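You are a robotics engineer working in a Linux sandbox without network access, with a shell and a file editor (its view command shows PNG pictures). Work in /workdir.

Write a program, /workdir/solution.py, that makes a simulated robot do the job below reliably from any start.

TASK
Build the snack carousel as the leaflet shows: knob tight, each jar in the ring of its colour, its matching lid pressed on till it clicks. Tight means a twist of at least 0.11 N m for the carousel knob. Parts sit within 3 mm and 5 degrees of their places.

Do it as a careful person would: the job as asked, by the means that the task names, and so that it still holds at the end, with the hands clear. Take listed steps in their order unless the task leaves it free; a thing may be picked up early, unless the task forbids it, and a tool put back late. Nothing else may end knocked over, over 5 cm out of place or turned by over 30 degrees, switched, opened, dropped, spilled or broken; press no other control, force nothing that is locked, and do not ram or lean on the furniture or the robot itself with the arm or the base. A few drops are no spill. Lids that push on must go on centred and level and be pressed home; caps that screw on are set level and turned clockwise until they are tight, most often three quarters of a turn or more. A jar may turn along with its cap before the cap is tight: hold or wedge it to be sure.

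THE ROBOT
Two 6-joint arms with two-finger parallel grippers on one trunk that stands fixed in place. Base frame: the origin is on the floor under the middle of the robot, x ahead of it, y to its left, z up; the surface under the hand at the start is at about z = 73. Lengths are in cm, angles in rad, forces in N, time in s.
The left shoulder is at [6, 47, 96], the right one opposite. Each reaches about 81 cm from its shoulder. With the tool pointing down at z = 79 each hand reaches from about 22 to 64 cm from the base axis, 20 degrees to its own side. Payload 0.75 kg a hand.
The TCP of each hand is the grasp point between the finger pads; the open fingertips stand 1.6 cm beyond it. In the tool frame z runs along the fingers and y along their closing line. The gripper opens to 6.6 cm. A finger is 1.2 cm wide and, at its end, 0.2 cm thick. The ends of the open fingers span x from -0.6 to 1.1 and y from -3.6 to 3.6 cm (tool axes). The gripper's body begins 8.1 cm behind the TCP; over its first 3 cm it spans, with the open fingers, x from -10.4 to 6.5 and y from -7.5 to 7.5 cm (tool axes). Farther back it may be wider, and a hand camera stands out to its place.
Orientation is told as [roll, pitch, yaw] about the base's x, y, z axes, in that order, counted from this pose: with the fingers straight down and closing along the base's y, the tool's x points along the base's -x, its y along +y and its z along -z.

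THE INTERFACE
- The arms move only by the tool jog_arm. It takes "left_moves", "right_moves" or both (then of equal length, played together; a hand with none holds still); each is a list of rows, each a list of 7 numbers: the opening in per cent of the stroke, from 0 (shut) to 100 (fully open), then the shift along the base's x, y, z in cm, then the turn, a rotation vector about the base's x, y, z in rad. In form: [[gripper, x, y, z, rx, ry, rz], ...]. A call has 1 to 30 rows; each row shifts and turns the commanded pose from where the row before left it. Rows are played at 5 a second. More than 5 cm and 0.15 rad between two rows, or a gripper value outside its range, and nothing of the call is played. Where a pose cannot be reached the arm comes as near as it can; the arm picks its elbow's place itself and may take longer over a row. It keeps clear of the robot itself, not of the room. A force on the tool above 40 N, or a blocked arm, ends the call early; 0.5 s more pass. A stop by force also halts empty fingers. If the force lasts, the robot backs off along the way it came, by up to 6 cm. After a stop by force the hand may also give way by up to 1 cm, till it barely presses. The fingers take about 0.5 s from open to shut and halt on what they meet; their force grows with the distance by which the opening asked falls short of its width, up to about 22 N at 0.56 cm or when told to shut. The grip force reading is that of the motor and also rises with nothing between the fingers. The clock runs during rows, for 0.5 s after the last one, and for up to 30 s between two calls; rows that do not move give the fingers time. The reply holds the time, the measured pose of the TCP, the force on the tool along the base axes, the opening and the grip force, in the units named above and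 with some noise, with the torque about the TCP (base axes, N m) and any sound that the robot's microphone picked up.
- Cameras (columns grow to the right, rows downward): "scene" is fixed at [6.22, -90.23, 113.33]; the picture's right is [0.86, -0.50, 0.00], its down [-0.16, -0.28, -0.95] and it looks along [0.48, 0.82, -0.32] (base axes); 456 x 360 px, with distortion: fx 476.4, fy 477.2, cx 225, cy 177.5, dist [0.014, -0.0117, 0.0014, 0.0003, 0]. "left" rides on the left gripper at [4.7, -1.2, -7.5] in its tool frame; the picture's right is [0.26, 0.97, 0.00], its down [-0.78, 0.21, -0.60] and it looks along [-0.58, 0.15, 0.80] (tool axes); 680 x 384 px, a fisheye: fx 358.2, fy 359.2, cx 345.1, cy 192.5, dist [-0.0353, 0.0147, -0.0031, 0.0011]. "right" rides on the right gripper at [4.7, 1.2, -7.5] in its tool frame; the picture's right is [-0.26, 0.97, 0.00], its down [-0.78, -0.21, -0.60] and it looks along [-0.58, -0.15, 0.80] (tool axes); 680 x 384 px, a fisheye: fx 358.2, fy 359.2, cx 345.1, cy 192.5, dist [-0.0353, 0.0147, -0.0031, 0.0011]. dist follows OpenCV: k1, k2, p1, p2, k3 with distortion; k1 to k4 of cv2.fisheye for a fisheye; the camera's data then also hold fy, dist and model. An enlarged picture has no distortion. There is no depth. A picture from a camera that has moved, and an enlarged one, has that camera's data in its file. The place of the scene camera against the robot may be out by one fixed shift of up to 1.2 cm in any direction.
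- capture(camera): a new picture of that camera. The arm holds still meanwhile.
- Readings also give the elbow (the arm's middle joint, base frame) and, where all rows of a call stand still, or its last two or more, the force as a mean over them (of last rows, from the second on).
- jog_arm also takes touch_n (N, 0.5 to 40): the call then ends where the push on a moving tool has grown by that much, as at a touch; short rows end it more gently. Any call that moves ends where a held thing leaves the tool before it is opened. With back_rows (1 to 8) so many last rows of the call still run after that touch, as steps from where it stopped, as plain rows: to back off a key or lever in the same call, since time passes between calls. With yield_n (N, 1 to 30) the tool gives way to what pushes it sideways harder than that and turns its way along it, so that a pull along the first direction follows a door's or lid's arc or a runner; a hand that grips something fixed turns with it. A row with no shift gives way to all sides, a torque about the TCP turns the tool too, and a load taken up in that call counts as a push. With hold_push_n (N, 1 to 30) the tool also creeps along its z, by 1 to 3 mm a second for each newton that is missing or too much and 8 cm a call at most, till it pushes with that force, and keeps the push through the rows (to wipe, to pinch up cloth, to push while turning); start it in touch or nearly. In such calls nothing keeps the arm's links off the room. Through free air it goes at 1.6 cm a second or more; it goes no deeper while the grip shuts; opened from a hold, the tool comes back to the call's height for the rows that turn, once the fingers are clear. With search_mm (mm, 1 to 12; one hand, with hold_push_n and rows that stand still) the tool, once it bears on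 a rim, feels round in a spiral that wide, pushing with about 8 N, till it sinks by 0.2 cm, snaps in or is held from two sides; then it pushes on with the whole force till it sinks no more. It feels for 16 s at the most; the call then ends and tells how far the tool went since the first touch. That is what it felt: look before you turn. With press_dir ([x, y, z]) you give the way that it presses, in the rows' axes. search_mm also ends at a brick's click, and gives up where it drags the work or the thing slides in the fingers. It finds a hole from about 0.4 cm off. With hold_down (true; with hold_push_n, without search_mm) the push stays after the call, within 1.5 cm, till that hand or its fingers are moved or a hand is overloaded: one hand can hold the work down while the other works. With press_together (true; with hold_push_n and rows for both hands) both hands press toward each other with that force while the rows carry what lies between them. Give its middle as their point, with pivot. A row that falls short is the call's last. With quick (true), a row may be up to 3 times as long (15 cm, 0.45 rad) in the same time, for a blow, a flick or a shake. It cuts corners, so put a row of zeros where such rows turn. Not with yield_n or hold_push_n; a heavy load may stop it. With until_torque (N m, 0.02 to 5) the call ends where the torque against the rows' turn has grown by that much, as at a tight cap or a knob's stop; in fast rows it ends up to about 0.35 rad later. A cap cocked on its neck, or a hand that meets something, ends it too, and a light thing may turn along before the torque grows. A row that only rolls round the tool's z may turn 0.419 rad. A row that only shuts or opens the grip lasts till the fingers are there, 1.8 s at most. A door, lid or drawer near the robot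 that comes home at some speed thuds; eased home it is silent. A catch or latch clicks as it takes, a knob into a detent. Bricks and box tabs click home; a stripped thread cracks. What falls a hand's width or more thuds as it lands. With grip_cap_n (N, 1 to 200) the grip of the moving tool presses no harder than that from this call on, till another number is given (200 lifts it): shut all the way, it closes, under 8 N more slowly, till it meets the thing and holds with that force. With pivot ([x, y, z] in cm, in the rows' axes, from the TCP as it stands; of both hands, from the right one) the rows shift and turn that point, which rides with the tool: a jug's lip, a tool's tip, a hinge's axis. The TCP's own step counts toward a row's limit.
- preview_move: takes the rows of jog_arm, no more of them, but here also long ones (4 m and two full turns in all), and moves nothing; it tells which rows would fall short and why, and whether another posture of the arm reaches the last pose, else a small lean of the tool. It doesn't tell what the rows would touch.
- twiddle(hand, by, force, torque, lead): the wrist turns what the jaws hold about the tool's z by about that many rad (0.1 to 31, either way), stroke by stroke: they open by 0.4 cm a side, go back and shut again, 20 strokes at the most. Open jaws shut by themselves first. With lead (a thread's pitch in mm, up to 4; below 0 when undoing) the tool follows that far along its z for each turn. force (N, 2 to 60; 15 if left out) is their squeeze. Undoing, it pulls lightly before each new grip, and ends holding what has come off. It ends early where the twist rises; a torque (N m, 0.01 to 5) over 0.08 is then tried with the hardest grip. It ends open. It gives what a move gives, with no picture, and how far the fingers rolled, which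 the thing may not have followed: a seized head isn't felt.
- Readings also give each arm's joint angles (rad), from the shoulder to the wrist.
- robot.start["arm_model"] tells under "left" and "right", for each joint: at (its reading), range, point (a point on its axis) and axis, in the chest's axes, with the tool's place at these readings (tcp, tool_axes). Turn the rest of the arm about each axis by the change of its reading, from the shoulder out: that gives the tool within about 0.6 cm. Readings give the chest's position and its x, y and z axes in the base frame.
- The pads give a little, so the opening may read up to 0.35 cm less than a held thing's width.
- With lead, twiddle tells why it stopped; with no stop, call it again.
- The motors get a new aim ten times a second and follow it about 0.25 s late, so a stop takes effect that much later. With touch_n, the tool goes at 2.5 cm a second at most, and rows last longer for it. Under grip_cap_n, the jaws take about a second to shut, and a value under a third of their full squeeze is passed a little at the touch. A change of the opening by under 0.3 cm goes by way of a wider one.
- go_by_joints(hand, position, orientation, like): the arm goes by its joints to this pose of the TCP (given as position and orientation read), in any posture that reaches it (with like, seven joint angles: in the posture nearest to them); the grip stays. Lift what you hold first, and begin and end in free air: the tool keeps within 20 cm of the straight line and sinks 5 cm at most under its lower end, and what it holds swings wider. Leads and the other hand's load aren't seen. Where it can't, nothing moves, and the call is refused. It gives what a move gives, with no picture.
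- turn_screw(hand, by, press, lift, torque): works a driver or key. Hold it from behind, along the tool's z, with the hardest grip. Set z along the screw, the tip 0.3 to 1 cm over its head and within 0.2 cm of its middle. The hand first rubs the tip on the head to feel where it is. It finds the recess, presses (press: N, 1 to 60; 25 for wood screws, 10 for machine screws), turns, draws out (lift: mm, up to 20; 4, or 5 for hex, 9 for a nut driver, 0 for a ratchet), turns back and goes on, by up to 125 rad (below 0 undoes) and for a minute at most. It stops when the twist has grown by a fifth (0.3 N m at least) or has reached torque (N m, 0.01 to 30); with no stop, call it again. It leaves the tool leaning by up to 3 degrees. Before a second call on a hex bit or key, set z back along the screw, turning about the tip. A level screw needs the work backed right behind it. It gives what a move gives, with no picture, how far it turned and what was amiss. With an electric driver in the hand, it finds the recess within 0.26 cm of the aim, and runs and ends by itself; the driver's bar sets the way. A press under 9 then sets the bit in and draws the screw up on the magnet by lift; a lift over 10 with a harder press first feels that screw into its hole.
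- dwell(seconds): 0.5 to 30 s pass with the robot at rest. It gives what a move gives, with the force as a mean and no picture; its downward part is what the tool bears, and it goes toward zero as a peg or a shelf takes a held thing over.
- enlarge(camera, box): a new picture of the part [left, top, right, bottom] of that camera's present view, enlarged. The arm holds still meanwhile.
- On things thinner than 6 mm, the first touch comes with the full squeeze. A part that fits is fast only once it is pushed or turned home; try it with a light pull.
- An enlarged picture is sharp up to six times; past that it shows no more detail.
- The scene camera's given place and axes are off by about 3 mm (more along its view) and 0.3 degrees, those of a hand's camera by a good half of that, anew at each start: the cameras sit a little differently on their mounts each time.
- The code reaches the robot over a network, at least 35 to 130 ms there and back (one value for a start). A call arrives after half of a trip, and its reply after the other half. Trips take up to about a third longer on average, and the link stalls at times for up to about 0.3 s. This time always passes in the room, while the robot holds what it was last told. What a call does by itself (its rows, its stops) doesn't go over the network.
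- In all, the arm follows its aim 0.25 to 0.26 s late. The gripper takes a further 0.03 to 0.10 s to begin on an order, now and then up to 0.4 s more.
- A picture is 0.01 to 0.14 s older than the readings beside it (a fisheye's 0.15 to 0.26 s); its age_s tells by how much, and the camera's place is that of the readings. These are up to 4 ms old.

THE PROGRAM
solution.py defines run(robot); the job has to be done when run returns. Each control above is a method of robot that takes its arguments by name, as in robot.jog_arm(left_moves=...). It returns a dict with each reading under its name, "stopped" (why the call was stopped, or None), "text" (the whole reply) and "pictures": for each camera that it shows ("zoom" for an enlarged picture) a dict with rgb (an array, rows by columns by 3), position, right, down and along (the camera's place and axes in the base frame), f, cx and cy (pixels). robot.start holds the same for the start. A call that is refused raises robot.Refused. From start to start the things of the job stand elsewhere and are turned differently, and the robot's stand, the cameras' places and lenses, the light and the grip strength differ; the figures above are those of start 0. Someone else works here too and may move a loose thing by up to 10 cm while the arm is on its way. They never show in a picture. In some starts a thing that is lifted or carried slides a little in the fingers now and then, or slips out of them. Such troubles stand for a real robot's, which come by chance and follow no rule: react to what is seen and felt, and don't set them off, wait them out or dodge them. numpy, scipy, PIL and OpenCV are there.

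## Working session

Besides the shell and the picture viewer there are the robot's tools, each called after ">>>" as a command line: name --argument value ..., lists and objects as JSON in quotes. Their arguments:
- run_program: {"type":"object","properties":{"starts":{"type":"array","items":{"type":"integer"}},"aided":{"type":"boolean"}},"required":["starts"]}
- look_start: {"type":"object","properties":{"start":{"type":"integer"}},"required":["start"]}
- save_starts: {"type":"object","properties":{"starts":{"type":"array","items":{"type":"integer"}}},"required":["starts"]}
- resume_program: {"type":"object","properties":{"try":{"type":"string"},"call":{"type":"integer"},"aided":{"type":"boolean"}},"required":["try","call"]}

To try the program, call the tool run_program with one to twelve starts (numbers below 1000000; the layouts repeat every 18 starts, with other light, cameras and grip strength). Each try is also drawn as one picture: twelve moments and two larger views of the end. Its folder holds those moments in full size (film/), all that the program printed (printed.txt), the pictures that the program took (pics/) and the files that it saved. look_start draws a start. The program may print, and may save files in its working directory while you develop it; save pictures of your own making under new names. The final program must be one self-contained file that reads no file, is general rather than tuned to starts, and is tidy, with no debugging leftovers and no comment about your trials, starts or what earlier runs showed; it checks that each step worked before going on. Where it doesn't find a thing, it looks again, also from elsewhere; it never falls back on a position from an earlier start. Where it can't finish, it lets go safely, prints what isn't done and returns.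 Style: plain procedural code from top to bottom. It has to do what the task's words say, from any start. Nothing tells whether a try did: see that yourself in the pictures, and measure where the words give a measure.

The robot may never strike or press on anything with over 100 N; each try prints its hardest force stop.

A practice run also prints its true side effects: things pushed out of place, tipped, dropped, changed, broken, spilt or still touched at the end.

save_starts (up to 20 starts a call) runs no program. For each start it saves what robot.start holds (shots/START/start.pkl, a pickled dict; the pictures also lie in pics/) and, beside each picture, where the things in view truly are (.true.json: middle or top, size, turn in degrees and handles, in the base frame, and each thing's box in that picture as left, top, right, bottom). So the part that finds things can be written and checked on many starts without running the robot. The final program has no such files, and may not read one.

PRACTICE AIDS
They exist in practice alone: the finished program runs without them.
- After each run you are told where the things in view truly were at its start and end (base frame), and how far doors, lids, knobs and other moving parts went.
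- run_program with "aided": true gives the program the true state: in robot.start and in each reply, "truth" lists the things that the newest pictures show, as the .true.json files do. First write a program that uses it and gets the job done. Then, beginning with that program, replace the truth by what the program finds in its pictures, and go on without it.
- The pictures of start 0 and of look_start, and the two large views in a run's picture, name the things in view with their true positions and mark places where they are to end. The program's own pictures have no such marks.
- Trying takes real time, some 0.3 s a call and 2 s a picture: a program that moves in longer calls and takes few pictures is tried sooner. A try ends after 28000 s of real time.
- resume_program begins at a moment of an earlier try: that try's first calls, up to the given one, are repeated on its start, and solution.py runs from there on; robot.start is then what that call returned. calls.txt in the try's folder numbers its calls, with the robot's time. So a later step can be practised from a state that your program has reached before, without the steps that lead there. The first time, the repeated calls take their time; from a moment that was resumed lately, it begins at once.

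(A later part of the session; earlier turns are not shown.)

```bash
cd /workdir && cat src/04_vision.py src/04b_finding.py
```

```text
# ---------------------------------------------------------------- pictures
# Points, rays and poses are in the camera's frame here.

def new_picture(job, arm, shot):
    rgb = shot["rgb"].astype(np.float32) / 255
    if arm.balance is None:
        hue, saturation, value = cv2.split(cv2.cvtColor(rgb, cv2.COLOR_RGB2HSV))
        wood = (hue > 18) & (hue < 58) & (saturation > 0.28) & (saturation < 0.6) & (value > 0.45)
        if wood.mean() > 0.05:
            arm.balance = WOOD_RGB / np.median(rgb[wood], 0)
    balanced = cv2.GaussianBlur(rgb, (0, 0), 0.6) * np.float32(1 if arm.balance is None else arm.balance)
    hue, saturation, value = cv2.split(cv2.cvtColor(balanced, cv2.COLOR_RGB2HSV))
    channels = (np.where(hue > 340, hue - 360, hue), saturation, value)
    paints = [np.prod([np.clip(np.minimum((channel - a) / (b - a), (d - channel) / (d - c)), 0, 1)
                       for channel, (a, b, c, d) in zip(channels, limits)], 0)
              for limits in [*PAINTS.values(), YELLOW_IN_GLARE]]
    paints[1] = np.maximum(paints[1], paints.pop())
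    picture = Record(arm=arm, focal=np.array([shot["f"], shot["fy"]]), centre=np.array([shot["cx"], shot["cy"]]),
                     lens=np.r_[np.array(shot["dist"])[::-1], 1], size=np.array(value.shape[::-1]), value=value,
                     smooth=cv2.GaussianBlur(np.sqrt(rgb), (0, 0), 0.7), paints=np.array(paints))
    rays = rays_through(picture, grid(*[np.arange(1.5, length, 4) for length in picture.size]))
    covered = behind_fingers(job, arm, 100 * rays).reshape(picture.size // 4).T
    picture.open = ~np.kron(covered, np.ones((4, 4), bool))
    picture.open[:3] = picture.open[-3:] = picture.open[:, :3] = picture.open[:, -3:] = False
    picture.edge_gaps = edge_gaps(picture.smooth)
    return picture


def edge_gaps(image):
    """For each of eight directions, how far each pixel is from an edge that runs that way."""
    rates = np.array([cv2.Sobel(image, cv2.CV_32F, *order) for order in ((1, 0), (0, 1))])
    across, down = np.take_along_axis(rates, np.square(rates).sum(0).argmax(-1)[None, ..., None], -1)[..., 0]
    edges = cv2.Canny(np.int16(1000 * across), np.int16(1000 * down), 70, 140, L2gradient=True) > 0
    runs = np.arctan2(across, -down) * 8 / np.pi
    return np.array([cv2.distanceTransform(np.uint8(~edges | (np.abs((runs - way + 4) % 8 - 4) > 0.9)), cv2.DIST_L2, 3)
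                     for way in range(8)])


def project(picture, points):
    out = np.hypot(points[..., 0], points[..., 1]) + 1e-9
    angle = np.arctan2(out, points[..., 2])
    scale = angle * np.polyval(picture.lens, angle * angle) / out
    return points[..., :2] * scale[..., None] * picture.focal + picture.centre


def rays_through(picture, pixels):
    flat = (pixels - picture.centre) / picture.focal
    angle = bent = norm(flat, axis=-1, keepdims=True)
    for _ in range(4):
        angle = bent / np.polyval(picture.lens, angle * angle)
    return np.concatenate([unit(flat) * np.sin(angle), np.cos(angle)], -1)


def cells_of(picture, points):
    pixels = np.clip(project(picture, points) + 0.5, 0, picture.size - 1).astype(int)
    return pixels[..., 1], pixels[..., 0]


def behind_fingers(job, arm, points, margin=0.1):
    """Whether a finger, taken as a wedge with five faces, hides each point."""
    mount = mount_of(arm, job.state)
    x, y, z = np.vstack([mount[:3, 3], carry(mount, points)]).T
    back = FINGERTIP - z
    covered = np.zeros(len(points), bool)
    for side in (-1, 1):
        out = side * y - arm.opening / 2
        beyond = np.array([-back, .104 * back - out, out - .51 - .4 * back,
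                           -.13 - .37 * back - x, x - .76 - .23 * back]) - margin
        eye, change = beyond[:, :1], beyond[:, 1:] - beyond[:, :1] + 1e-12
        enter = np.where(change < 0, -eye / change, 0).max(0)
        leave = np.where(change > 0, -eye / change, 1).min(0)
        covered |= np.maximum(enter, 0) < np.minimum(leave, 1)
    return covered


def cast(thing, pose, rays, grow=0.0):
    """How far each ray goes till it meets each drum of the thing; inf where it misses."""
    eye, rays = inv(pose)[:3, 3], rays @ pose[:3, :3] + 1e-9
    x, y, outer, inner, low, high = thing.drums.T[..., None]
    flat = rays[:, 0] ** 2 + rays[:, 1] ** 2
    middle = ((x - eye[0]) * rays[:, 0] + (y - eye[1]) * rays[:, 1]) / flat
    miss = (x - eye[0]) ** 2 + (y - eye[1]) ** 2 - middle ** 2 * flat
    through, hollow = (np.sqrt(np.maximum(radius ** 2 - miss, 0) / flat)
                       for radius in (outer + grow, np.maximum(inner - grow, 0) * (inner > 0)))
    ends = (low - grow - eye[2]) / rays[:, 2], (high + grow - eye[2]) / rays[:, 2]
    enter = np.maximum(np.minimum(*ends), middle - through)
    enter = np.where(np.abs(enter - middle) < hollow, middle + hollow, enter)
    return np.where((0 < enter) & (enter < np.minimum(np.maximum(*ends), middle + through)), enter, np.inf)


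def seen_pose(picture, thing, state):
    return inv(camera_of(picture.arm, state)) @ pose_of(thing, state)


def others_in(job, picture, thing):
    to_camera = inv(camera_of(picture.arm, job.state))
    return [(other, to_camera @ where(job, other)) for other in job.things.values()
            if other.known and not other.misses and other is not thing and other.kind != "board"]


def behind(others, points, grow=0.1):
    covered = np.zeros(len(points), bool)
    for other, pose in others:
        covered |= cast(other, pose, unit(points), grow).min(0) < norm(points, axis=1)
    return covered


def size_of(thing):
    """Radius and height."""
    return (BOARD[0], 0) if thing.kind == "board" else (thing.drums[:, 2].max(), thing.drums[:, 5].max())


def marks_of(thing, pose):
    """Points on and round the thing, and a paint for each: it has it (1), lacks it (-1) or is a snack (0)."""
    numbers = list(PAINTS)
    if thing.kind == "board":
        points = grid(np.arange(-21, 22, 2.8), np.arange(-42, 43, 2.8), [0])
        roles = np.where((np.abs(points) < BOARD).all(1), 1, -1)
        return carry(pose, points), np.full(len(points), numbers.index("wood")), roles
    radius, height = size_of(thing)
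    height = 2 if thing.kind == "base" else height
    middle = pose[:3, 3] + pose[:3, 2] * height / 2
    count = 56 if thing.kind == "turntable" else 24
    angles = np.linspace(-1.25, 1.25, count) * np.arcsin(min(np.hypot(radius, height / 2) / norm(middle), 0.85))
    across = unit(np.cross(middle, [0.1, 1, 0]))
    rays = turn(grid(angles, angles) @ [across, np.cross(unit(middle), across)]) @ unit(middle)
    depths = cast(thing, pose, rays)
    hit = np.isfinite(depths.min(0))
    paint = np.array([numbers.index(name) + 1 if name else 0 for name in thing.paints])[depths.argmin(0)] * hit
    nearby = cv2.dilate(paint.reshape(count, count).astype(np.uint8), np.ones((5, 5))).ravel()
    roles = np.where(paint > 0, 1, np.where((nearby > 0) & (hit == (thing.kind == "turntable")), -1, 0))
    keep = (roles != 0) | (hit & (thing.kind == "jar"))
    points = rays * np.where(hit, depths.min(0), norm(middle))[:, None]
    return points[keep], np.where(paint > 0, paint, nearby)[keep] - 1, roles[keep]


def match_shape(picture, others, thing, pose, spread, rounds=6, paint_weight=1.0):
    """Tries poses round this one. Gives the best, how well its paints agree and how much of it shows."""
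    points, paint, roles = marks_of(thing, pose)
    rim, along = outline(picture, thing, pose)
    if not (roles > 0).any() or not len(rim):
        return Record(pose=pose, score=0, cover=0, shown=0, whole=0)
    unhidden = ~behind(others, points * np.where(roles < 0, 1.3, 1)[:, None], 0)
    rim_unhidden = ~behind(others, carry(pose, rim), 0)
    runs = heading(project(picture, carry(pose, rim + 0.01 * along)) - project(picture, carry(pose, rim)))
    ways = np.round(runs * 8 / np.pi).astype(int) % 8
    firmness = inv(spread + 1e-9 * np.eye(6))
    draw = np.random.default_rng(0)
    best = np.zeros((1, 6))
    for _ in range(rounds):
        scatter = draw.multivariate_normal(np.zeros(6), spread, 160, check_valid="ignore")
        steps = np.vstack([np.zeros(6), best, np.resize(best, scatter.shape) + scatter])
        poses = nudge(pose, steps)
        rows, columns = cells_of(picture, carry(poses, rim))
        blur = max(1.5, 0.35 * np.hypot(rows.std(0), columns.std(0)).mean())
        on = picture.open[rows, columns] & rim_unhidden
        nearness = (on / (1 + (picture.edge_gaps[ways, rows, columns] / blur) ** 2)).sum(1) / (on.sum(1) + 8)
        rows, columns = cells_of(picture, carry(poses @ inv(pose), points))
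        shown, painted = picture.open[rows, columns] & unhidden, picture.paints[paint, rows, columns]
        on, off = shown & (roles > 0), shown & (roles < 0)
        covers = (painted * on).sum(1) / (on.sum(1) + 0.05 * (roles > 0).sum() + 1)
        scores = covers - (painted * off).sum(1) / (off.sum(1) + 1)
        order = np.argsort(0.004 * (steps @ firmness * steps).sum(1) - paint_weight * scores - nearness)
        best, spread = steps[order[:4]], 0.45 * np.cov(steps[order[:16]].T) + 0.08 * spread
    top = order[0]
    shades = picture.value[rows[top], columns[top]][shown[top] & (roles == (thing.kind != "jar"))]
    dim, bright = np.percentile(np.r_[shades, 1], [30, 85])
    return Record(pose=poses[top], score=scores[top], cover=covers[top], evenness=dim / bright,
                  shown=on[[0, top]].sum(1).min() / (roles > 0).sum(), whole=shown[top].mean())


def segments(ends, gap):
    """Points and directions along straight edges."""
    points = [np.linspace(a, b, int(norm(b - a) / gap) + 3)[1:-1] for a, b in ends]
    directions = [np.tile(unit(b - a), (len(run), 1)) for run, (a, b) in zip(points, ends)]
    return np.vstack(points), np.vstack(directions)


def outline(picture, thing, pose):
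    """Points and directions along the edges of the thing that face the camera, in its own frame."""
    eye = inv(pose)[:3, 3]
    if thing.kind == "board":
        corners = np.array([[1, 1, 0], [-1, 1, 0], [-1, -1, 0], [1, -1, 0], [1, 1, 0]]) * BOARD
        return segments([(a, b) for a, b in zip(corners, corners[1:]) if (a + b) @ (eye - a) < 0], 0.8)
    if thing.kind == "arm":
        corners = np.array([[-2.05, .55, -3.6], [-.133, .01, 1.6], [.8, .58, 1.4], [1.79, 2.32, -3.2]])
        corners = (corners + thing.opening / 2 * LEFT) * [[[1, 1, 1]], [[1, -1, 1]]]
        return segments(corners.reshape(4, 2, 3), 0.2)
    points, directions = [np.zeros((0, 3))], [np.zeros((0, 3))]
    for (x, y, outer, inner, low, high), edges in zip(thing.drums, thing.edges):
        near = heading(eye - [x, y, 0])
        half = np.arccos(min(1, outer / np.hypot(eye[0] - x, eye[1] - y)))
        gap = max(4 * norm(eye - [x, y, high]) / picture.focal[0], outer / 14)
        for key, radius, height, first, last in (
                ("t", outer, high, -np.pi, np.pi), ("b", outer, low, -half, half),
                ("h", inner, high, -1.2, 1.2 if "f" in edges else 5), ("f", inner, low, 2, 2 * np.pi - 2)):
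            if key in edges:
                a = near + np.arange(first + gap / radius / 2, last, gap / radius)
                points.append(np.c_[x + radius * np.cos(a), y + radius * np.sin(a), height + 0 * a])
                directions.append(np.c_[-np.sin(a), np.cos(a), 0 * a])
        for a in (near - half, near + half) if "s" in edges and half > 0 else ():
            heights = np.arange(low + gap / 2, high, 1.4 * gap)
            points.append(grid([x + outer * np.cos(a)], [y + outer * np.sin(a)], heights))
            directions.append(np.tile(UP, (len(heights), 1)))
    points, directions = np.vstack(points), np.vstack(directions)
    shown = ~behind([(thing, pose)], carry(pose, points), -0.02)
    return points[shown], directions[shown]


def find_edges(picture, points, directions, reach):
    """Looks across the outline at each point: the edge's offset in pixels, its strength, pixels per cm."""
    pixels = project(picture, points)
    along = unit(project(picture, points + 0.01 * directions) - pixels)
    across = along[:, ::-1] * [-1, 1]
    steps = np.arange(-np.ceil(reach) - 1.5, np.ceil(reach) + 1.6, 0.5)
    profile = 0
    for shift in (-1.3, 0, 1.3):
        spots = np.float32((pixels + shift * along)[:, None] + steps[:, None] * across[:, None])
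        profile += cv2.remap(picture.smooth, spots, None, cv2.INTER_LINEAR, borderMode=cv2.BORDER_REPLICATE) / 3
    slope = norm(profile[:, 2:] - profile[:, :-2], axis=2)
    trio = np.array([slope[:, :-2], slope[:, 1:-1], slope[:, 2:]])
    peaks = trio[1] * ((trio[1] >= trio[0]) & (trio[1] > trio[2]))
    best = np.argmax(np.sqrt(peaks) * np.exp(-1.2 * (steps[2:-2] / reach) ** 2), 1)
    before, peak, after = trio[:, np.arange(len(best)), best]
    offsets = steps[2:-2][best] + np.clip((before - after) / np.minimum(before - 2 * peak + after, -1e-9), -1, 1) / 4
    rates = np.transpose([((project(picture, points + 0.01 * axis) - pixels) * across).sum(1) for axis in np.eye(3)])
    return offsets, np.clip((peaks[np.arange(len(best)), best] - 0.012) / 0.035, 0, 1), 100 * rates


def fit_outline(job, picture, others, thing, pose, expected, spread, reach):
    """Draws the thing's outline from this pose onto the picture's edges, held by what is expected."""
    firmness = inv(spread + 1e-9 * np.eye(6))
    blur = np.hypot(0.6, 0.03 * picture.focal[0] / max(norm(pose[:3, 3]), 8))
    for width in np.r_[np.geomspace(max(reach, 3 * blur), 3 * blur, 4), 3 * blur]:
        points, directions = outline(picture, thing, pose)
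        points, directions = carry(pose, points), directions @ pose[:3, :3].T
        pixels = project(picture, points)
        shown = ((pixels > 4) & (pixels < picture.size - 5)).all(1)
        if thing.kind != "arm":
            shown &= ~behind(others, points) & ~behind_fingers(job, picture.arm, points)
        if shown.sum() < 14:
            return None
        offsets, strength, rates = find_edges(picture, points[shown], directions[shown], width)
        slope = np.c_[rates, np.cross(points[shown] - pose[:3, 3], rates)]
        step = np.zeros(6)
        for _ in range(5):
            agreement = strength / (1 + ((offsets - slope @ step) / (0.45 * width)) ** 2) ** 2
            weighted = slope.T * agreement * min(1, 25 / shown.sum()) / blur ** 2
            step = np.linalg.solve(weighted @ slope + firmness,
                                   weighted @ offsets + firmness @ step_between(pose, expected))
        pose = nudge(pose, step)
    values, vectors = np.linalg.eigh(weighted @ slope + 1e-6 * np.eye(6))
    scale = (vectors * np.sqrt(values)).T
    rest = vectors.T @ weighted @ (offsets - slope @ step) / np.sqrt(values)
    off = scale @ step_between(pose, expected) - rest
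    return Record(pose=pose, scale=scale, rest=rest, score=agreement.mean(), shown=shown.mean(),
                  surprise=off @ inv(scale @ spread @ scale.T + np.eye(6)) @ off)


def expect(job, picture, thing, doubt=0.0):
    """Where the camera should see the thing, and the covariance of that, with this doubt added."""
    pose = seen_pose(picture, thing, job.state)
    slope = linearise(lambda state: step_between(pose, seen_pose(picture, thing, state)), job.state)[1]
    added = slope[:, thing.slot] * doubt
    return pose, slope @ job.spread @ slope.T + added @ added.T


def take_in(job, picture, thing, fit):
    believe(job, lambda state: step_between(fit.pose, seen_pose(picture, thing, state)) @ fit.scale.T - fit.rest, 1)


def turned_spread(axes, doubt):
    both = np.kron(np.eye(2), axes)
    return both * np.square(doubt) @ both.T


# ---------------------------------------------------------- finding things

def beyond_board(job, place):
    """How far outside the board's edge a place lies, and the way outward."""
    board = where(job, job.things["board"])
    local = (inv(board) @ np.r_[place, 1])[:2]
    beyond = np.abs(local) - BOARD[:2]
    outward = np.sign(local) * (np.maximum(beyond, 0) + 1e-3 * (beyond == beyond.max()))
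    return box_distance(beyond), board[:3, :2] @ unit(outward)


def stances(job, thing, place):
    """The poses in which the thing can stand near this place, each with its doubt."""
    beyond, outward = beyond_board(job, place)
    radius = thing.drums[0, 2]
    found = []
    if beyond < 1.5:
        found.append((make_pose([*place[:2], TABLE_HEIGHT + BOARD[2]]), doubt_of(1.5, 0.01, 0.06, 0.1)))
    if beyond > radius - 1.5:
        found.append((make_pose([*place[:2], TABLE_HEIGHT]), doubt_of(1.5, 0.01, 0.06, 0.1)))
    if -2 < beyond < radius + 1.5 and radius > 2:
        slant = BOARD[2] / (radius + np.clip(beyond, 0, radius))
        pose = make_pose([*place[:2], TABLE_HEIGHT + radius * slant], turn(slant * np.cross(UP, outward)))
        found.append((pose, doubt_of(1.5, 0.06, 0.2, 0.1)))
    return found


def lying_stances(job, thing, place):
    radius, height = size_of(thing)
    floor = TABLE_HEIGHT + BOARD[2] * (beyond_board(job, place)[0] < 0)
    on_side = make_pose(axes=turn(np.pi / 2 * LEFT)) @ raised(-height / 2)
    return [(make_pose([*place[:2], floor + radius]) @ spun(angle) @ on_side, doubt_of(1.5, 0.05, 0.2, 0.4))
            for angle in np.arange(6) * np.pi / 3]


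def patches(job, picture, paint, height, least_area):
    """Where, at this height over the table, patches of a paint lie that no known thing explains."""
    mask = (picture.paints[list(PAINTS).index(paint)] > 0.5) & picture.open
    mask = cv2.morphologyEx(mask.astype(np.uint8), cv2.MORPH_CLOSE, np.ones((5, 5)))
    _, _, stats, middles = cv2.connectedComponentsWithStats(mask)
    camera = camera_of(picture.arm, job.state)
    rays = rays_through(picture, middles[1:])
    distances = (camera[2, 3] - TABLE_HEIGHT - 0.6 - height) / np.maximum(-rays @ camera[2, :3], 0.01)
    places = carry(camera, rays * distances[:, None])
    areas = stats[1:, cv2.CC_STAT_AREA] * (distances / picture.focal[0]) ** 2
    keep = (areas > least_area) & (np.abs(places[:, :2] - [52, 0]) < [32.5, 61]).all(1)
    keep &= ~behind([pair for pair in others_in(job, picture, None) if size_of(pair[0])[0] < 5], 200 * rays, 0)
    return places[keep][np.argsort(-areas[keep])[:4]]


def guesses(job, picture, thing, lying):
    """Poses in the room, with their doubts, where the thing might be."""
    if thing.kind == "turntable":
        rings = [(np.r_[spot, 0], place) for spot, colour in zip(RING_PLACES, COLOURS)
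                 for place in patches(job, picture, colour, 1, 1)]
        found = []
        for i, (spot, place) in enumerate(rings):
            for other_spot, other_place in rings[:i]:
                if abs(norm(place - other_place) / (norm(spot - other_spot) + 1e-6) - 1) < 0.2:
                    yaw = spun(heading(place - other_place) - heading(spot - other_spot))
                    middle = (place + other_place - yaw[:3, :3] @ (spot + other_spot)) / 2
                    votes = sum(max(2.5 - norm(middle + yaw[:3, :3] @ s - p), 0) for s, p in rings)
                    found += [(votes, pose @ yaw, doubt) for pose, doubt in stances(job, thing, middle)]
        return [guess[1:] for guess in sorted(found, key=lambda guess: -guess[0])[:2]]
    height = {"jar": 3, "column": 3, "knob": 2}.get(thing.kind, 1)
    places = patches(job, picture, thing.paints[0], height, 40 if thing.kind == "base" else 2)
    return [guess for place in places for guess in (lying_stances if lying else stances)(job, thing, place)]


def middle_of(thing, pose):
    return pose[:3, 3] + pose[:3, 2] * size_of(thing)[1] / 2


def worth_of(thing, match, fit):
    """How surely this is the thing: its paints and edges agree, a lid is plain and snacks are lumpy."""
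    limits = {"lid": ([0.62, 0.8], [0.5, 1]), "jar": ([0.72, 0.88], [1, 0.2])}.get(thing.kind, ([0], [1]))
    return match.score * fit.score * np.interp(match.evenness, *limits)


def try_guess(job, picture, thing, pose, doubt):
    """Fits the thing near a guessed pose. Gives the fit with its worth, or None."""
    camera = camera_of(picture.arm, job.state)
    others, expected = others_in(job, picture, thing), inv(camera) @ pose
    spread = turned_spread(camera[:3, :3].T, np.maximum(doubt, doubt_of(0.25, 0.015)))
    match = match_shape(picture, others, thing, expected, spread)
    if match.score < 0.3 or match.whole < (0.75 if size_of(thing)[0] < 5 else 0.45):
        return None
    fit = fit_outline(job, picture, others, thing, match.pose, expected, spread, 4)
    if fit:
        fit.thing, fit.guess, fit.doubt, fit.match = thing, pose, doubt, match
        fit.place, fit.worth = middle_of(thing, camera @ fit.pose), worth_of(thing, match, fit)
    return fit


def is_taken(job, thing, place):
    """Whether another thing is known to stand at this place."""
    return any(norm((middle_of(other, where(job, other)) - place)[:2]) < size_of(other)[0] + size_of(thing)[0] - 1
               for other in job.things.values() if other.known and not other.misses and other is not thing
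               and other.kind != "board" and not (other.carrier and other.carrier.kind == "arm"))


def search(job, picture, things, lying=False):
    """Looks for these things all over the picture. Takes in those that show more plainly than before."""
    fits = [try_guess(job, picture, thing, *guess) for thing in things
            for guess in guesses(job, picture, thing, lying)]
    found = []
    for fit in sorted(filter(None, fits), key=lambda fit: -fit.worth):
        thing = fit.thing
        least = max(LEAST_WORTH[thing.kind], thing.worth + 0.04 if thing.known and not thing.misses else 0)
        if fit.worth - 0.1 * lying > least and thing.name not in found and not is_taken(job, thing, fit.place):
            pose = make_pose((fit.place - middle_of(thing, fit.guess)) * [1, 1, 0]) @ fit.guess
            near_edge = -2 < beyond_board(job, pose[:3, 3])[0] < thing.drums[0, 2] + 1
            put(job, thing, None, pose, fit.doubt + near_edge * doubt_of(0, 0.06 * (thing.drums[0, 2] > 2), 0.4))
            take_in(job, picture, thing, fit)
            thing.worth = fit.worth - 0.1 * lying
            found.append(thing.name)
    return found


def fit_near(job, picture, thing, doubt, paint_weight, wanted):
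    """Fits a known thing near where it should be. Gives the match and the fit, each None if there is none."""
    expected, spread = expect(job, picture, thing, doubt)
    unsure, small = np.sqrt(np.trace(spread[:3, :3])), size_of(thing)[0] < 5
    if unsure > 2 and not (thing.kind == "board" or wanted and thing.carrier) or (
            small and expected[2, 3] < 0.2 * norm(expected[:3, 3])):
        return None, None
    others = others_in(job, picture, thing)
    match = match_shape(picture, others, thing, expected, 2 * spread + np.diag(doubt_of(0.07, 0.003) ** 2),
                        9 if unsure > 0.7 or wanted else 6, paint_weight)
    by_edges = match.shown < 0.25
    if by_edges and thing is not picture.arm.held and (unsure > 0.7 or small and not wanted):
        return None, None
    fit = fit_outline(job, picture, others, thing, match.pose, expected, spread, 12 if unsure > 2 else 4)
    painted = match.score > 0.2 or wanted and match.cover > 0.6
    if not fit or fit.surprise > 30 or fit.score < (0.42 if by_edges else 0.3 if painted else 0.55 if wanted else 1):
        return match, None
    fit.doubt, fit.match = doubt, match
    return match, fit


def track(job, picture, thing, doubts=()):
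    """Finds a known thing again, with the best of these doubts. Tells whether it did; None if it is out of view."""
    close = thing.carrier is not None and norm(seen_pose(picture, thing, job.state)[:3, 3]) < 20
    tries = [fit_near(job, picture, thing, doubt, weight, bool(doubts))
             for doubt in doubts or [0.0] for weight in ([1, 0.25] if doubts or close else [1])]
    fits = [fit for _, fit in tries if fit]
    if not fits:
        match = tries[0][0]
        return False if match and (min(match.shown, match.whole) > 0.7 or doubts and match.shown > 0.25) else None
    fit = max(fits, key=lambda fit: fit.score + 0.3 * fit.match.cover - 0.003 * fit.surprise - 0.07 * norm(fit.doubt))
    loosen(job, thing.slot, fit.doubt)
    take_in(job, picture, thing, fit)
    if fit.match.whole > 0.75:
        thing.worth = max(thing.worth, worth_of(thing, fit.match, fit))
    return True


def is_lost(thing):
    return not thing.known or thing.misses > 0


def lose(job, thing):
    """Notes that the thing has to be looked for, beginning under where it was."""
    put(job, thing, None, make_pose([*where(job, thing)[:2, 3], TABLE_HEIGHT + BOARD[2]]), doubt_of(5, 0))
    thing.misses, thing.done = 1, False


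def note_rest(job, thing):
    """A thing that stands clear of the board's edge is level, on the board or on the table."""
    pose = where(job, thing)
    beyond = beyond_board(job, pose[:3, 3])[0]
    if tilt_of(pose) < 0.12 and not -1.2 < beyond < thing.drums[0, 2] + 0.5:
        floor = TABLE_HEIGHT + BOARD[2] * (beyond < 0)
        if abs(pose[2, 3] - floor) < 0.6:
            believe(job, lambda state: pose_of(thing, state)[..., [0, 1, 2], [2, 2, 3]] - [0, 0, floor],
                    [0.002, 0.002, 0.03])
            thing.resting = True


def study(job, arm, shot, wanted=None, doubts=(0.0,)):
    """Takes in a picture: tracks the known things, the wanted one most keenly, and searches for the lost ones."""
    joints = joints_for(arm, reported_camera(shot) @ inv(arm.camera))
    if np.abs(joints - arm.joints).max() < 0.02:
        arm.joints = joints
    forget(job, arm.slot[PLAY], ARM_DOUBT[PLAY])
    loosen(job, arm.slot, ARM_DRIFT)
    picture = new_picture(job, arm, shot)
    if arm.opening > STROKE - 0.05:
        expected, spread = expect(job, picture, arm)
        fit = fit_outline(job, picture, [], arm, expected, expected, spread, 100 * np.sqrt(spread[0, 0]))
        if fit and fit.score > 0.6:
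            take_in(job, picture, arm, fit)
    seen = []
    for thing in sorted(job.things.values(), key=lambda thing: thing is not arm.held):
        found = track(job, picture, thing, doubts if thing is wanted else ()) if thing.known else None
        if found is not None:
            thing.misses = 0 if found or thing.carrier or thing.kind == "board" else thing.misses + 1
            seen += [thing.name] * found
    for kinds, lying in ((["base", "turntable"], False), (["lid", "jar"], False),
                         (["bearing", "column", "knob"], False), (["jar", "column", "knob"], True)):
        if np.trace(expect(job, picture, job.things["board"])[1][:3, :3]) < 1.5:
            things = [thing for thing in job.things.values() if thing.kind in kinds and not thing.carrier
                      and (is_lost(thing) or job.surveying and thing.worth < 0.55 and not lying)]
            seen += search(job, picture, things, lying)
    for thing in map(job.things.get, seen):
        thing.sightings += 1
        if thing.carrier is None and not thing.resting:
            note_rest(job, thing)
    job.carousel_seen = any(name == "base" or job.things[name].done for name in seen)
    return seen


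def look(job, arm, wanted=None, doubts=(0.0,)):
    """Takes a picture with this hand's camera. Gives the names of the things seen."""
    return study(job, arm, job.robot.capture(camera=arm.name)["pictures"][arm.name], wanted, doubts)
```

```bash
cd /workdir && cat src/05_motion.py src/06_planning.py
```

```text
# ------------------------------------------------------------------ motion

def leaning(place, azimuth, lean):
    """The tool at this place, its fingers swung from straight down toward the azimuth."""
    swing = turn(np.multiply.outer(-np.asarray(lean), LEFT)) @ TOOL_DOWN
    return make_pose(place) @ spun(azimuth) @ make_pose(axes=swing)


def readings_for(job, arm, pose):
    """The joint readings at which the tool truly has this pose; nan where the arm can't well do it."""
    own = job.state[arm.slot]
    joints = joints_for(arm, make_pose(-own[SHIFT]) @ pose) - own[OFFSETS]
    low = np.maximum(arm.limits[:, 0] + 0.06, [-2, -1, 0.45, -2.0, 0.12, -9])
    high = np.minimum(arm.limits[:, 1] - 0.01, [2, 9, 2.75, 2.0, 9, 9])
    return np.where(((joints > low) & (joints < high)).all(-1, keepdims=True), joints, np.nan)


def strain(joints):
    """How awkward a posture is: bowed far forward, stretched out, straight in the wrist or twisted."""
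    excess = np.maximum((joints[..., [1, 2, 4]] - [1.12, 0.95, 0.55]) / [0.03, -0.3, -0.2], 0)
    return np.nan_to_num((excess ** 2).sum(-1) + 0.2 * joints[..., 3] ** 2 + 0.1 * joints[..., 5] ** 2, nan=np.inf)


def hand_balls(arm, opening):
    """Balls (x, y, z, radius) in the tool's frame that fill the hand."""
    finger = [(.3, .25, 1.15, .45), (.2, .5, .2, .7), (-.5, .9, -1.2, .75), (.7, .9, -1.2, .75),
              (-1, 1.25, -2.8, .95), (.9, 1.25, -2.8, .95), (-1.3, 1.7, -4.6, 1.2), (1.1, 1.7, -4.6, 1.2),
              (-1, 2.2, -6.6, 1.6), (1, 2.2, -6.6, 1.6)]
    balls = [(x, side * (y + opening / 2), z, radius) for x, y, z, radius in finger for side in (-1, 1)]
    balls += [(x, y, -9.25, 1.6) for x in (-.8, .8) for y in np.linspace(-6.3, 6.3, 6)]
    balls += [(5.2, 1.2 * arm.sign, -8.6, 1.8), (3, 1.2 * arm.sign, -9.5, 1.6), (-1.2, 0, -12.2, 3.2),
              (-6, 0, -12.7, 2.6), (-9, 0, -12.7, 2.6), (0, 0, -16, 3.6)]
    return np.array(balls)


def load_balls(job, arm):
    """The hand's balls, with balls of no size on the rims of what it holds."""
    balls = hand_balls(arm, arm.grip * STROKE / 100 if arm.grip else arm.opening)
    if not arm.held:
        return balls
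    points = [(radius * np.cos(a), radius * np.sin(a), height)
              for _, _, radius, _, low, high in arm.held.drums[:2] for height in (low, high)
              for a in np.arange(0, 2 * np.pi, min(0.8, 2 / radius))]
    points = carry(inv(where(job, arm)) @ where(job, arm.held), np.array(points + [(0, 0, 0)]))
    return np.vstack([balls, np.c_[points, np.zeros(len(points))]])


def box_distance(beyond):
    return norm(np.maximum(beyond, 0), axis=-1) + np.minimum(beyond.max(-1), 0)


def distance_to(job, thing, points):
    local = carry(inv(where(job, thing)), points)
    if thing.kind == "board":
        return box_distance(np.abs(local + BOARD * UP) - BOARD)
    x, y, radius, _, low, high = thing.drums.T
    out = np.hypot(local[..., :1] - x, local[..., 1:2] - y) - radius
    return box_distance(np.stack([out, np.maximum(low - local[..., 2:], local[..., 2:] - high)], -1)).min(-1)


def distance_to_leaflet(job, points):
    """The leaflet leans back behind the board, along the stretch where no part stands."""
    to_board = inv(where(job, job.things["board"]))
    places = [(to_board @ where(job, thing))[:2, 3] for thing in job.things.values()
              if thing.known and thing.carrier is None]
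    job.leaflet_end = max([job.leaflet_end] + [y + 6.5 for x, y in places if x > 19 and y < -15])
    x, y, z = np.moveaxis(carry(to_board, points), -1, 0)
    return box_distance(np.stack([0.89 * (18 - x) + 0.45 * z, job.leaflet_end - y, y - 28, z - 29], -1))


def clearance(job, arm, joints, balls, ignore=(), floor_slack=0.0):
    """The least gap between the arm, at each of these joint readings, and all that is around it."""
    own = job.state[arm.slot]
    gaps = np.full(joints.shape[:-1], -np.inf)
    valid = np.isfinite(joints).all(-1)
    if not valid.any():
        return gaps
    elbow, wrist, tool = links(arm, joints[valid] + own[OFFSETS])
    forearm = np.linspace(wrist, elbow, 7, axis=1)[:, :5]
    points = np.concatenate([carry(tool, balls[:, :3]), forearm], 1) + own[SHIFT]
    nearest = np.minimum(points[..., 2] - TABLE_HEIGHT + floor_slack,
                         box_distance(points[..., ::2] - [PLINTH_FRONT + 1, PLINTH_TOP + 1]))
    for thing in job.things.values():
        if thing.known and thing.kind == "board":
            nearest = np.minimum(nearest, distance_to(job, thing, points) + floor_slack)
            nearest = np.minimum(nearest, distance_to_leaflet(job, points))
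        elif thing.known and thing.carrier is not arm and thing.name not in ignore:
            close = norm(points - where(job, thing)[:3, 3], axis=-1) < thing.drums[:, 2:].max() + 10
            nearest[close] = np.minimum(nearest[close], distance_to(job, thing, points[close]))
    gaps[valid] = (nearest - np.r_[balls[:, 3], [3.8] * 5]).min(-1)
    return gaps


def line(first, second, count=8):
    return nudge(first, np.linspace(0, 1, count)[:, None] * step_between(first, second))


def paced(arm, path, speed):
    """Cuts a path of joint readings into rows, gently started and ended; speed 1 is the fastest."""
    tools = links(arm, path)[2]
    steps = step_between(tools[:-1], tools[1:])
    lengths = np.max([norm(steps[:, :3], axis=1) / 3.0, norm(steps[:, 3:], axis=1) / 0.1,
                      np.abs(np.diff(path, axis=0)).max(1) / 0.16], 0)
    along = np.r_[0, np.cumsum(lengths + 1e-9)] / speed
    ramp = np.arange(int(along[-1] + 2.6)) + 0.6
    shares = np.cumsum(np.minimum(np.minimum(ramp, ramp[::-1]) / 2, 1))
    return np.transpose([np.interp(shares / shares[-1] * along[-1], along, joint) for joint in path.T])


def joint_torques(arm, joints):
    """What the arm's weight and the burden on its tool put on each joint, in N m."""
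    elbow, wrist, tool = links(arm, np.vstack([joints, joints + 1e-5 * np.eye(6)]))
    energy = np.c_[elbow[:, 2], wrist[:, 2], tool[:, 2, 3]] @ (WEIGHTS + [0, 0, arm.burden]) / 100
    return (energy[0] - energy[1:]) / 1e-5


def command_for(arm, aim):
    """The pose to ask for: it leads every joint by what load and friction take from it."""
    torques = joint_torques(arm, aim)
    lead = arm.sense * (STICKING + STICKING_UNDER_LOAD * np.abs(torques)) - SOFTNESS * torques
    return links(arm, aim + lead)[2]


def play(job, arm, aims):
    """Plays a row for each aim, and notes what was heard and whether the hand lost what it held."""
    rows, job.mover = [], arm
    for aim in aims:
        arm.sense = np.clip(arm.sense + (aim - arm.aim) / 0.0006, -1, 1)
        command = command_for(arm, aim)
        step = step_between(arm.command, command)
        pieces = int(max(norm(step[:3]) / 4.9, norm(step[3:]) / 0.148)) + 1
        rows += [[float(arm.grip)] + (step / pieces).round(7).tolist()] * pieces
        arm.aim, arm.command = aim, command
    for first in range(0, len(rows), 30):
        reply = job.robot.jog_arm(**{arm.name + "_moves": rows[first:first + 30]})
        take_readings(job, reply)
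        job.heard += str(reply.get("heard", ""))
        cut_short = reply["stopped"] or next((key for key in reply if "out of reach" in key), None)
        if cut_short:
            arm.aim, arm.sense, arm.burden = arm.joints, np.zeros(6), 0.0
            arm.command = command_for(arm, arm.aim)
            break
    if arm.held and arm.opening < min(arm.held.width - 1.1, 2):
        thing, arm.held = arm.held, None
        lose(job, thing)
        raise Setback(f"the {thing.name} slipped out of the fingers")
    if cut_short:
        raise Setback(cut_short)
    return reply


def follow(job, arm, path, speed=1.0, free=True):
    """Moves along a path of joint readings. In free air, what it ends off by corrects later moves."""
    if not np.isfinite(path).all():
        raise Setback(f"the {arm.name} arm does not reach there")
    aims = paced(arm, np.vstack([arm.aim, path]), speed)
    reply = play(job, arm, np.vstack([aims, aims[-1]]))
    if free:
        error = step_between(links(arm, arm.aim)[2], reported_tool(reply, arm.name))
        noise = doubt_of(0.1, 0.005)
        arm.command = nudge(arm.command, error - 0.75 * np.clip(error, -noise, noise))
        arm.aim = arm.joints
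    return reply


def aimed_pose(job, arm):
    own = job.state[arm.slot]
    return make_pose(own[SHIFT]) @ links(arm, arm.aim + own[OFFSETS])[2]


def glide(job, arm, pose, speed=0.4, free=True):
    """Moves the tool to the pose along a straight line."""
    return follow(job, arm, readings_for(job, arm, line(aimed_pose(job, arm), pose)[1:]), speed, free)


def settle(job, arm, pose, within=0.1, tries=4):
    """Edges the tool on until it is at the pose."""
    for _ in range(tries):
        error = step_between(where(job, arm), pose)
        if norm(error * [1, 1, 0.6, 6, 6, 3]) < within:
            break
        glide(job, arm, pose)


def way_up(job, arm, pose):
    """Joint readings along a way straight up from the pose, drawn in where the arm is too short."""
    inward = unit((arm.shoulder - pose[:3, 3]) * [1, 1, 0])
    way = []
    for height in np.arange(0, 26, 2.0):
        shifts = height * UP + np.outer([0, .1, .2, .35, .5, -.2], height * inward)
        joints = readings_for(job, arm, make_pose(shifts) @ pose)
        way += list(joints[np.isfinite(joints).all(1)][:1])
    return np.array(way).reshape(-1, 6)


def travel(job, arm, pose):
    """Takes the tool up, across and down to the pose, over all that stands or may have been put in the way."""
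    start, balls = aimed_pose(job, arm), load_balls(job, arm)
    if not np.isfinite(readings_for(job, arm, pose)).all():
        raise Setback(f"the {arm.name} arm does not reach there")
    if norm(step_between(start, pose) * [1, 1, 0.3, 8, 8, 8]) < 1.5:
        return glide(job, arm, pose)
    up, down = np.vstack([arm.aim, way_up(job, arm, start)[1:]]), way_up(job, arm, pose)
    clear_up, clear_down = (np.flatnonzero(clearance(job, arm, way, balls, (), -7) > 2.5) for way in (up, down))
    for i, j in sorted(grid(clear_up, clear_down), key=sum):
        across = np.linspace(up[i], down[j], int(np.abs(down[j] - up[i]).max() / 0.04) + 2)
        if clearance(job, arm, across, balls, (), -7).min() > 2.2:
            return follow(job, arm, np.vstack([up[:i], across, down[:j][::-1]]), 0.8 if arm.held else 1.0)
    raise Setback(f"the {arm.name} arm has no free way")


# ---------------------------------------------------------------- planning
# The parts are round, so a hand may take one from any side and set it down from any other.
# Only the lean of the fingers against the part's axis stays as it is.

def unspun(pose):
    """The pose without its turn about its own axis."""
    return make_pose(pose[:3, 3], turn(unit(np.cross(UP, pose[:3, 2])) * tilt_of(pose)))


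def azimuth_of(tool):
    return wrap(heading(tool[..., :3, 1]) - np.pi / 2)


def grip_at(thing, pose, azimuth, lean):
    """The tool's pose when it pinches the thing, which has this pose."""
    height, depth = thing.pinch
    return unspun(pose) @ leaning(height * UP, azimuth, lean) @ make_pose([-PAD_MIDDLE, 0, depth - FINGERTIP])


def backed_off(tool, share=1.0):
    return tool @ raised(-share * STAND_OFF * np.clip(-tool[..., 2, 2], 0.6, 1))


def crowding(gaps):
    return np.where(gaps > 0.1, 2 * np.clip(1.3 - gaps, 0, 2) ** 2, np.inf)


def grip_costs(job, arm, thing, pose, rise, slack):
    """How ill each lean (rows) and azimuth (columns) serves to hold the thing here, to lift it and to leave it."""
    tools = grip_at(thing, pose, *np.meshgrid(AZIMUTHS, LEANS))
    poses = [tools, backed_off(tools, 0.5), backed_off(tools), raised(rise / 2) @ tools, raised(rise) @ tools]
    joints = readings_for(job, arm, np.array(poses))
    joints[:, ~np.isfinite(joints).all((0, 3))] = np.nan
    opening = min(thing.width + slack, STROKE)
    balls, ignore = hand_balls(arm, opening), [thing.name]
    gaps = np.minimum(clearance(job, arm, joints, balls[4:], ignore),
                      clearance(job, arm, joints, balls[:4], ignore, 2) + 0.3).min(0)
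    tips = grid([-0.1, 0.75], [-opening / 2 - 0.4, opening / 2 + 0.4], [FINGERTIP], [0])
    gaps[clearance(job, arm, joints[0], tips, job.things) < 0] = 0
    return strain(joints).max(0) + crowding(gaps)


def seat_of(job, thing):
    """What is to carry the thing, and the pose that it is to have in the room."""
    if thing.kind == "jar":
        carrier, spot = job.things["turntable"], RING_PLACES[COLOURS.index(thing.colour)]
    else:
        carrier, spot = job.things[thing.colour + " jar" if thing.colour else "base"], (0, 0)
    return carrier, where(job, carrier) @ make_pose([*spot, SEATS[thing.kind][0]])


def seat_costs(job, arm, thing):
    return grip_costs(job, arm, thing, seat_of(job, thing)[1], SEATS[thing.kind][1] + HOVER, 0.8)


def turn_record(job, thing, angle):
    """Notes that the thing has turned about the upright."""
    thing.anchor = thing.anchor @ spun(angle)


def off_front(job, arm, thing):
    """The angle round the spindle from the side that faces the arm to the thing's seat."""
    middle = where(job, job.things["base"])[:3, 3]
    return wrap(heading(seat_of(job, thing)[1][:3, 3] - middle) - heading(arm.shoulder - middle))


def plan_for(job, arm, thing, waiting=()):
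    """The cheapest way to bring the thing to its seat: how to take it, and how to turn the turntable first."""
    taking = grip_costs(job, arm, thing, where(job, thing), 3, 1.4) + 1.2 * LEANS[:, None] ** 2
    options = [(3.5 + taking, None)]
    angles = wrap(np.arange(-2, 3) * 0.63 - off_front(job, arm, thing)) if thing.colour else []
    for angle in [0, *angles]:
        turn_record(job, job.things["turntable"], angle)
        setting = seat_costs(job, arm, thing)
        bother = 0.7 * (angle != 0) + 0.1 * abs(angle) + sum(0.12 * (abs(off_front(job, arm, other)) > 1)
                                                             for other in waiting)
        turn_record(job, job.things["turntable"], -angle)
        if thing.kind == "knob":
            bother += 0.25 * np.maximum(7 - (setting < 2).sum(1, keepdims=True), 0)
        options.append((taking + setting.min(1, keepdims=True) + bother + 9 * (LEANS[:, None] > 0.72), angle))
    costs, angle = min(options, key=lambda option: option[0].min())
    lean, azimuth = np.unravel_index(costs.argmin(), costs.shape)
    return Record(arm=arm, cost=costs.min(), way=(AZIMUTHS[azimuth], LEANS[lean]), angle=angle,
                  in_two_goes=angle is None, pinch=thing.pinch)


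def arms_for(job, thing):
    """Both arms, first the one on the thing's side of the job."""
    return list(job.arms.values())[::-1 if thing.colour else 1]


def best_plan(job, thing, waiting=()):
    """The plan for the nearer arm; where that does badly, with a shallower grip or for the other arm."""
    usual, (near, far) = GRIPS[thing.kind][:2], arms_for(job, thing)
    ways = [(near, usual), (far, usual)] + [(near, pinch) for pinch in FAR_JAR_GRIPS if thing.kind == "jar"]
    plans = []
    for number, (arm, thing.pinch) in enumerate(ways):
        if all(plan.cost > 3.5 + number for plan in plans):
            plans.append(plan_for(job, arm, thing, waiting))
            plans[-1].cost += number
    plan = min(plans, key=lambda plan: plan.cost)
    thing.pinch = plan.pinch
    return plan


def free_spot(job, arm, thing):
    """A pose on the board, with room all round and within easy reach, and an azimuth to set the thing there."""
    places = carry(where(job, job.things["board"]), grid(np.arange(-12, 13, 2.0), np.arange(-32, 33, 2.0), [0]))
    room = np.min([distance_to(job, other, places + UP) for other in job.things.values()
                   if other.known and other.kind != "board" and other is not thing], 0) - size_of(thing)[0]
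    reach = norm((places - arm.shoulder)[:, :2], axis=1)
    for number in np.argsort(0.15 * np.abs(reach - 52) - np.minimum(room, 6))[:60:3]:
        pose = make_pose(places[number])
        costs = grip_costs(job, arm, thing, pose, 3, 1.0)[lean_number(job, arm)]
        if room[number] > 1.5 and costs.min() < 4:
            return pose, AZIMUTHS[costs.argmin()]
    raise Setback(f"there is no room to set down the {thing.name}")


def lean_number(job, arm):
    """Which of the leans the hand has against the thing that it holds."""
    return np.abs(np.pi - tilt_of(inv(where(job, arm.held)) @ where(job, arm)) - LEANS).argmin()


def viewpoint(job, arm, thing, distance, used=()):
    """A pose of the tool from which its camera sees the thing well, from a side not used before."""
    place = middle_of(thing, where(job, thing))
    azimuths, leans = grid(AZIMUTHS, np.arange(-5, 36, 10) * DEGREE).T
    eye = arm.camera[:3, 3]
    tools = leaning(place, azimuths, leans) @ make_pose(-eye - distance * unit(2.5 * UP - eye))
    joints = readings_for(job, arm, tools)
    costs = strain(joints) + 0.3 * norm(joints - arm.aim, axis=1) + np.abs(leans - 0.25)
    costs[clearance(job, arm, joints, load_balls(job, arm)) < 2.6] = np.inf
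    sight = np.linspace(place, carry(tools, eye[None])[:, 0], 14, axis=1)[:, 2:]
    for other in job.things.values():
        if other.known and other is not thing and size_of(other)[0] < 5:
            costs += distance_to(job, other, sight).min(1) < 1
    for pose in used:
        costs += 3 * np.exp(-wrap(azimuths - azimuth_of(pose)) ** 2 / 0.5)
    if not np.isfinite(costs.min()):
        raise Setback(f"the {arm.name} hand has no view of the {thing.name}")
    return tools[costs.argmin()]


def plan_sweep(job, arm, angle):
    """Poses in which the shut fingers, set between two rings, draw the turntable round by up to this angle."""
    turntable = where(job, job.things["turntable"])
    front = heading(arm.shoulder - turntable[:3, 3])
    gaps = wrap(heading(turntable[:3, 0]) + np.arange(36, 360, 72) * DEGREE - front)
    gap, share, lean = grid(gaps, [1, 0.75, 0.5, 0.35, 0.2], np.array([15, 25, 35]) * DEGREE).T
    along = gap + np.linspace(0, angle, 12)[:, None] * share
    tools = (make_pose(turntable[:3, 3]) @ spun(front + along) @ leaning([9.3, 0, 0.5], np.pi - 0.2 * along, lean)
             @ make_pose([-0.76, 0, -FINGERTIP]))
    joints = readings_for(job, arm, np.concatenate([raised(2) @ tools[:1], tools]))
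    balls = hand_balls(arm, 0)
    riding = [thing.name for thing in job.things.values() if thing.carrier]
    room = np.minimum(clearance(job, arm, joints[:2], balls, ["turntable"]).min(0),
                      clearance(job, arm, joints, balls, riding).min(0))
    costs = strain(joints).max(0) + crowding(room) + 3 * (1 - share)
    if not np.isfinite(costs.min()):
        raise Setback("the fingers do not reach the turntable")
    return tools[:, costs.argmin()], angle * share[costs.argmin()]
```

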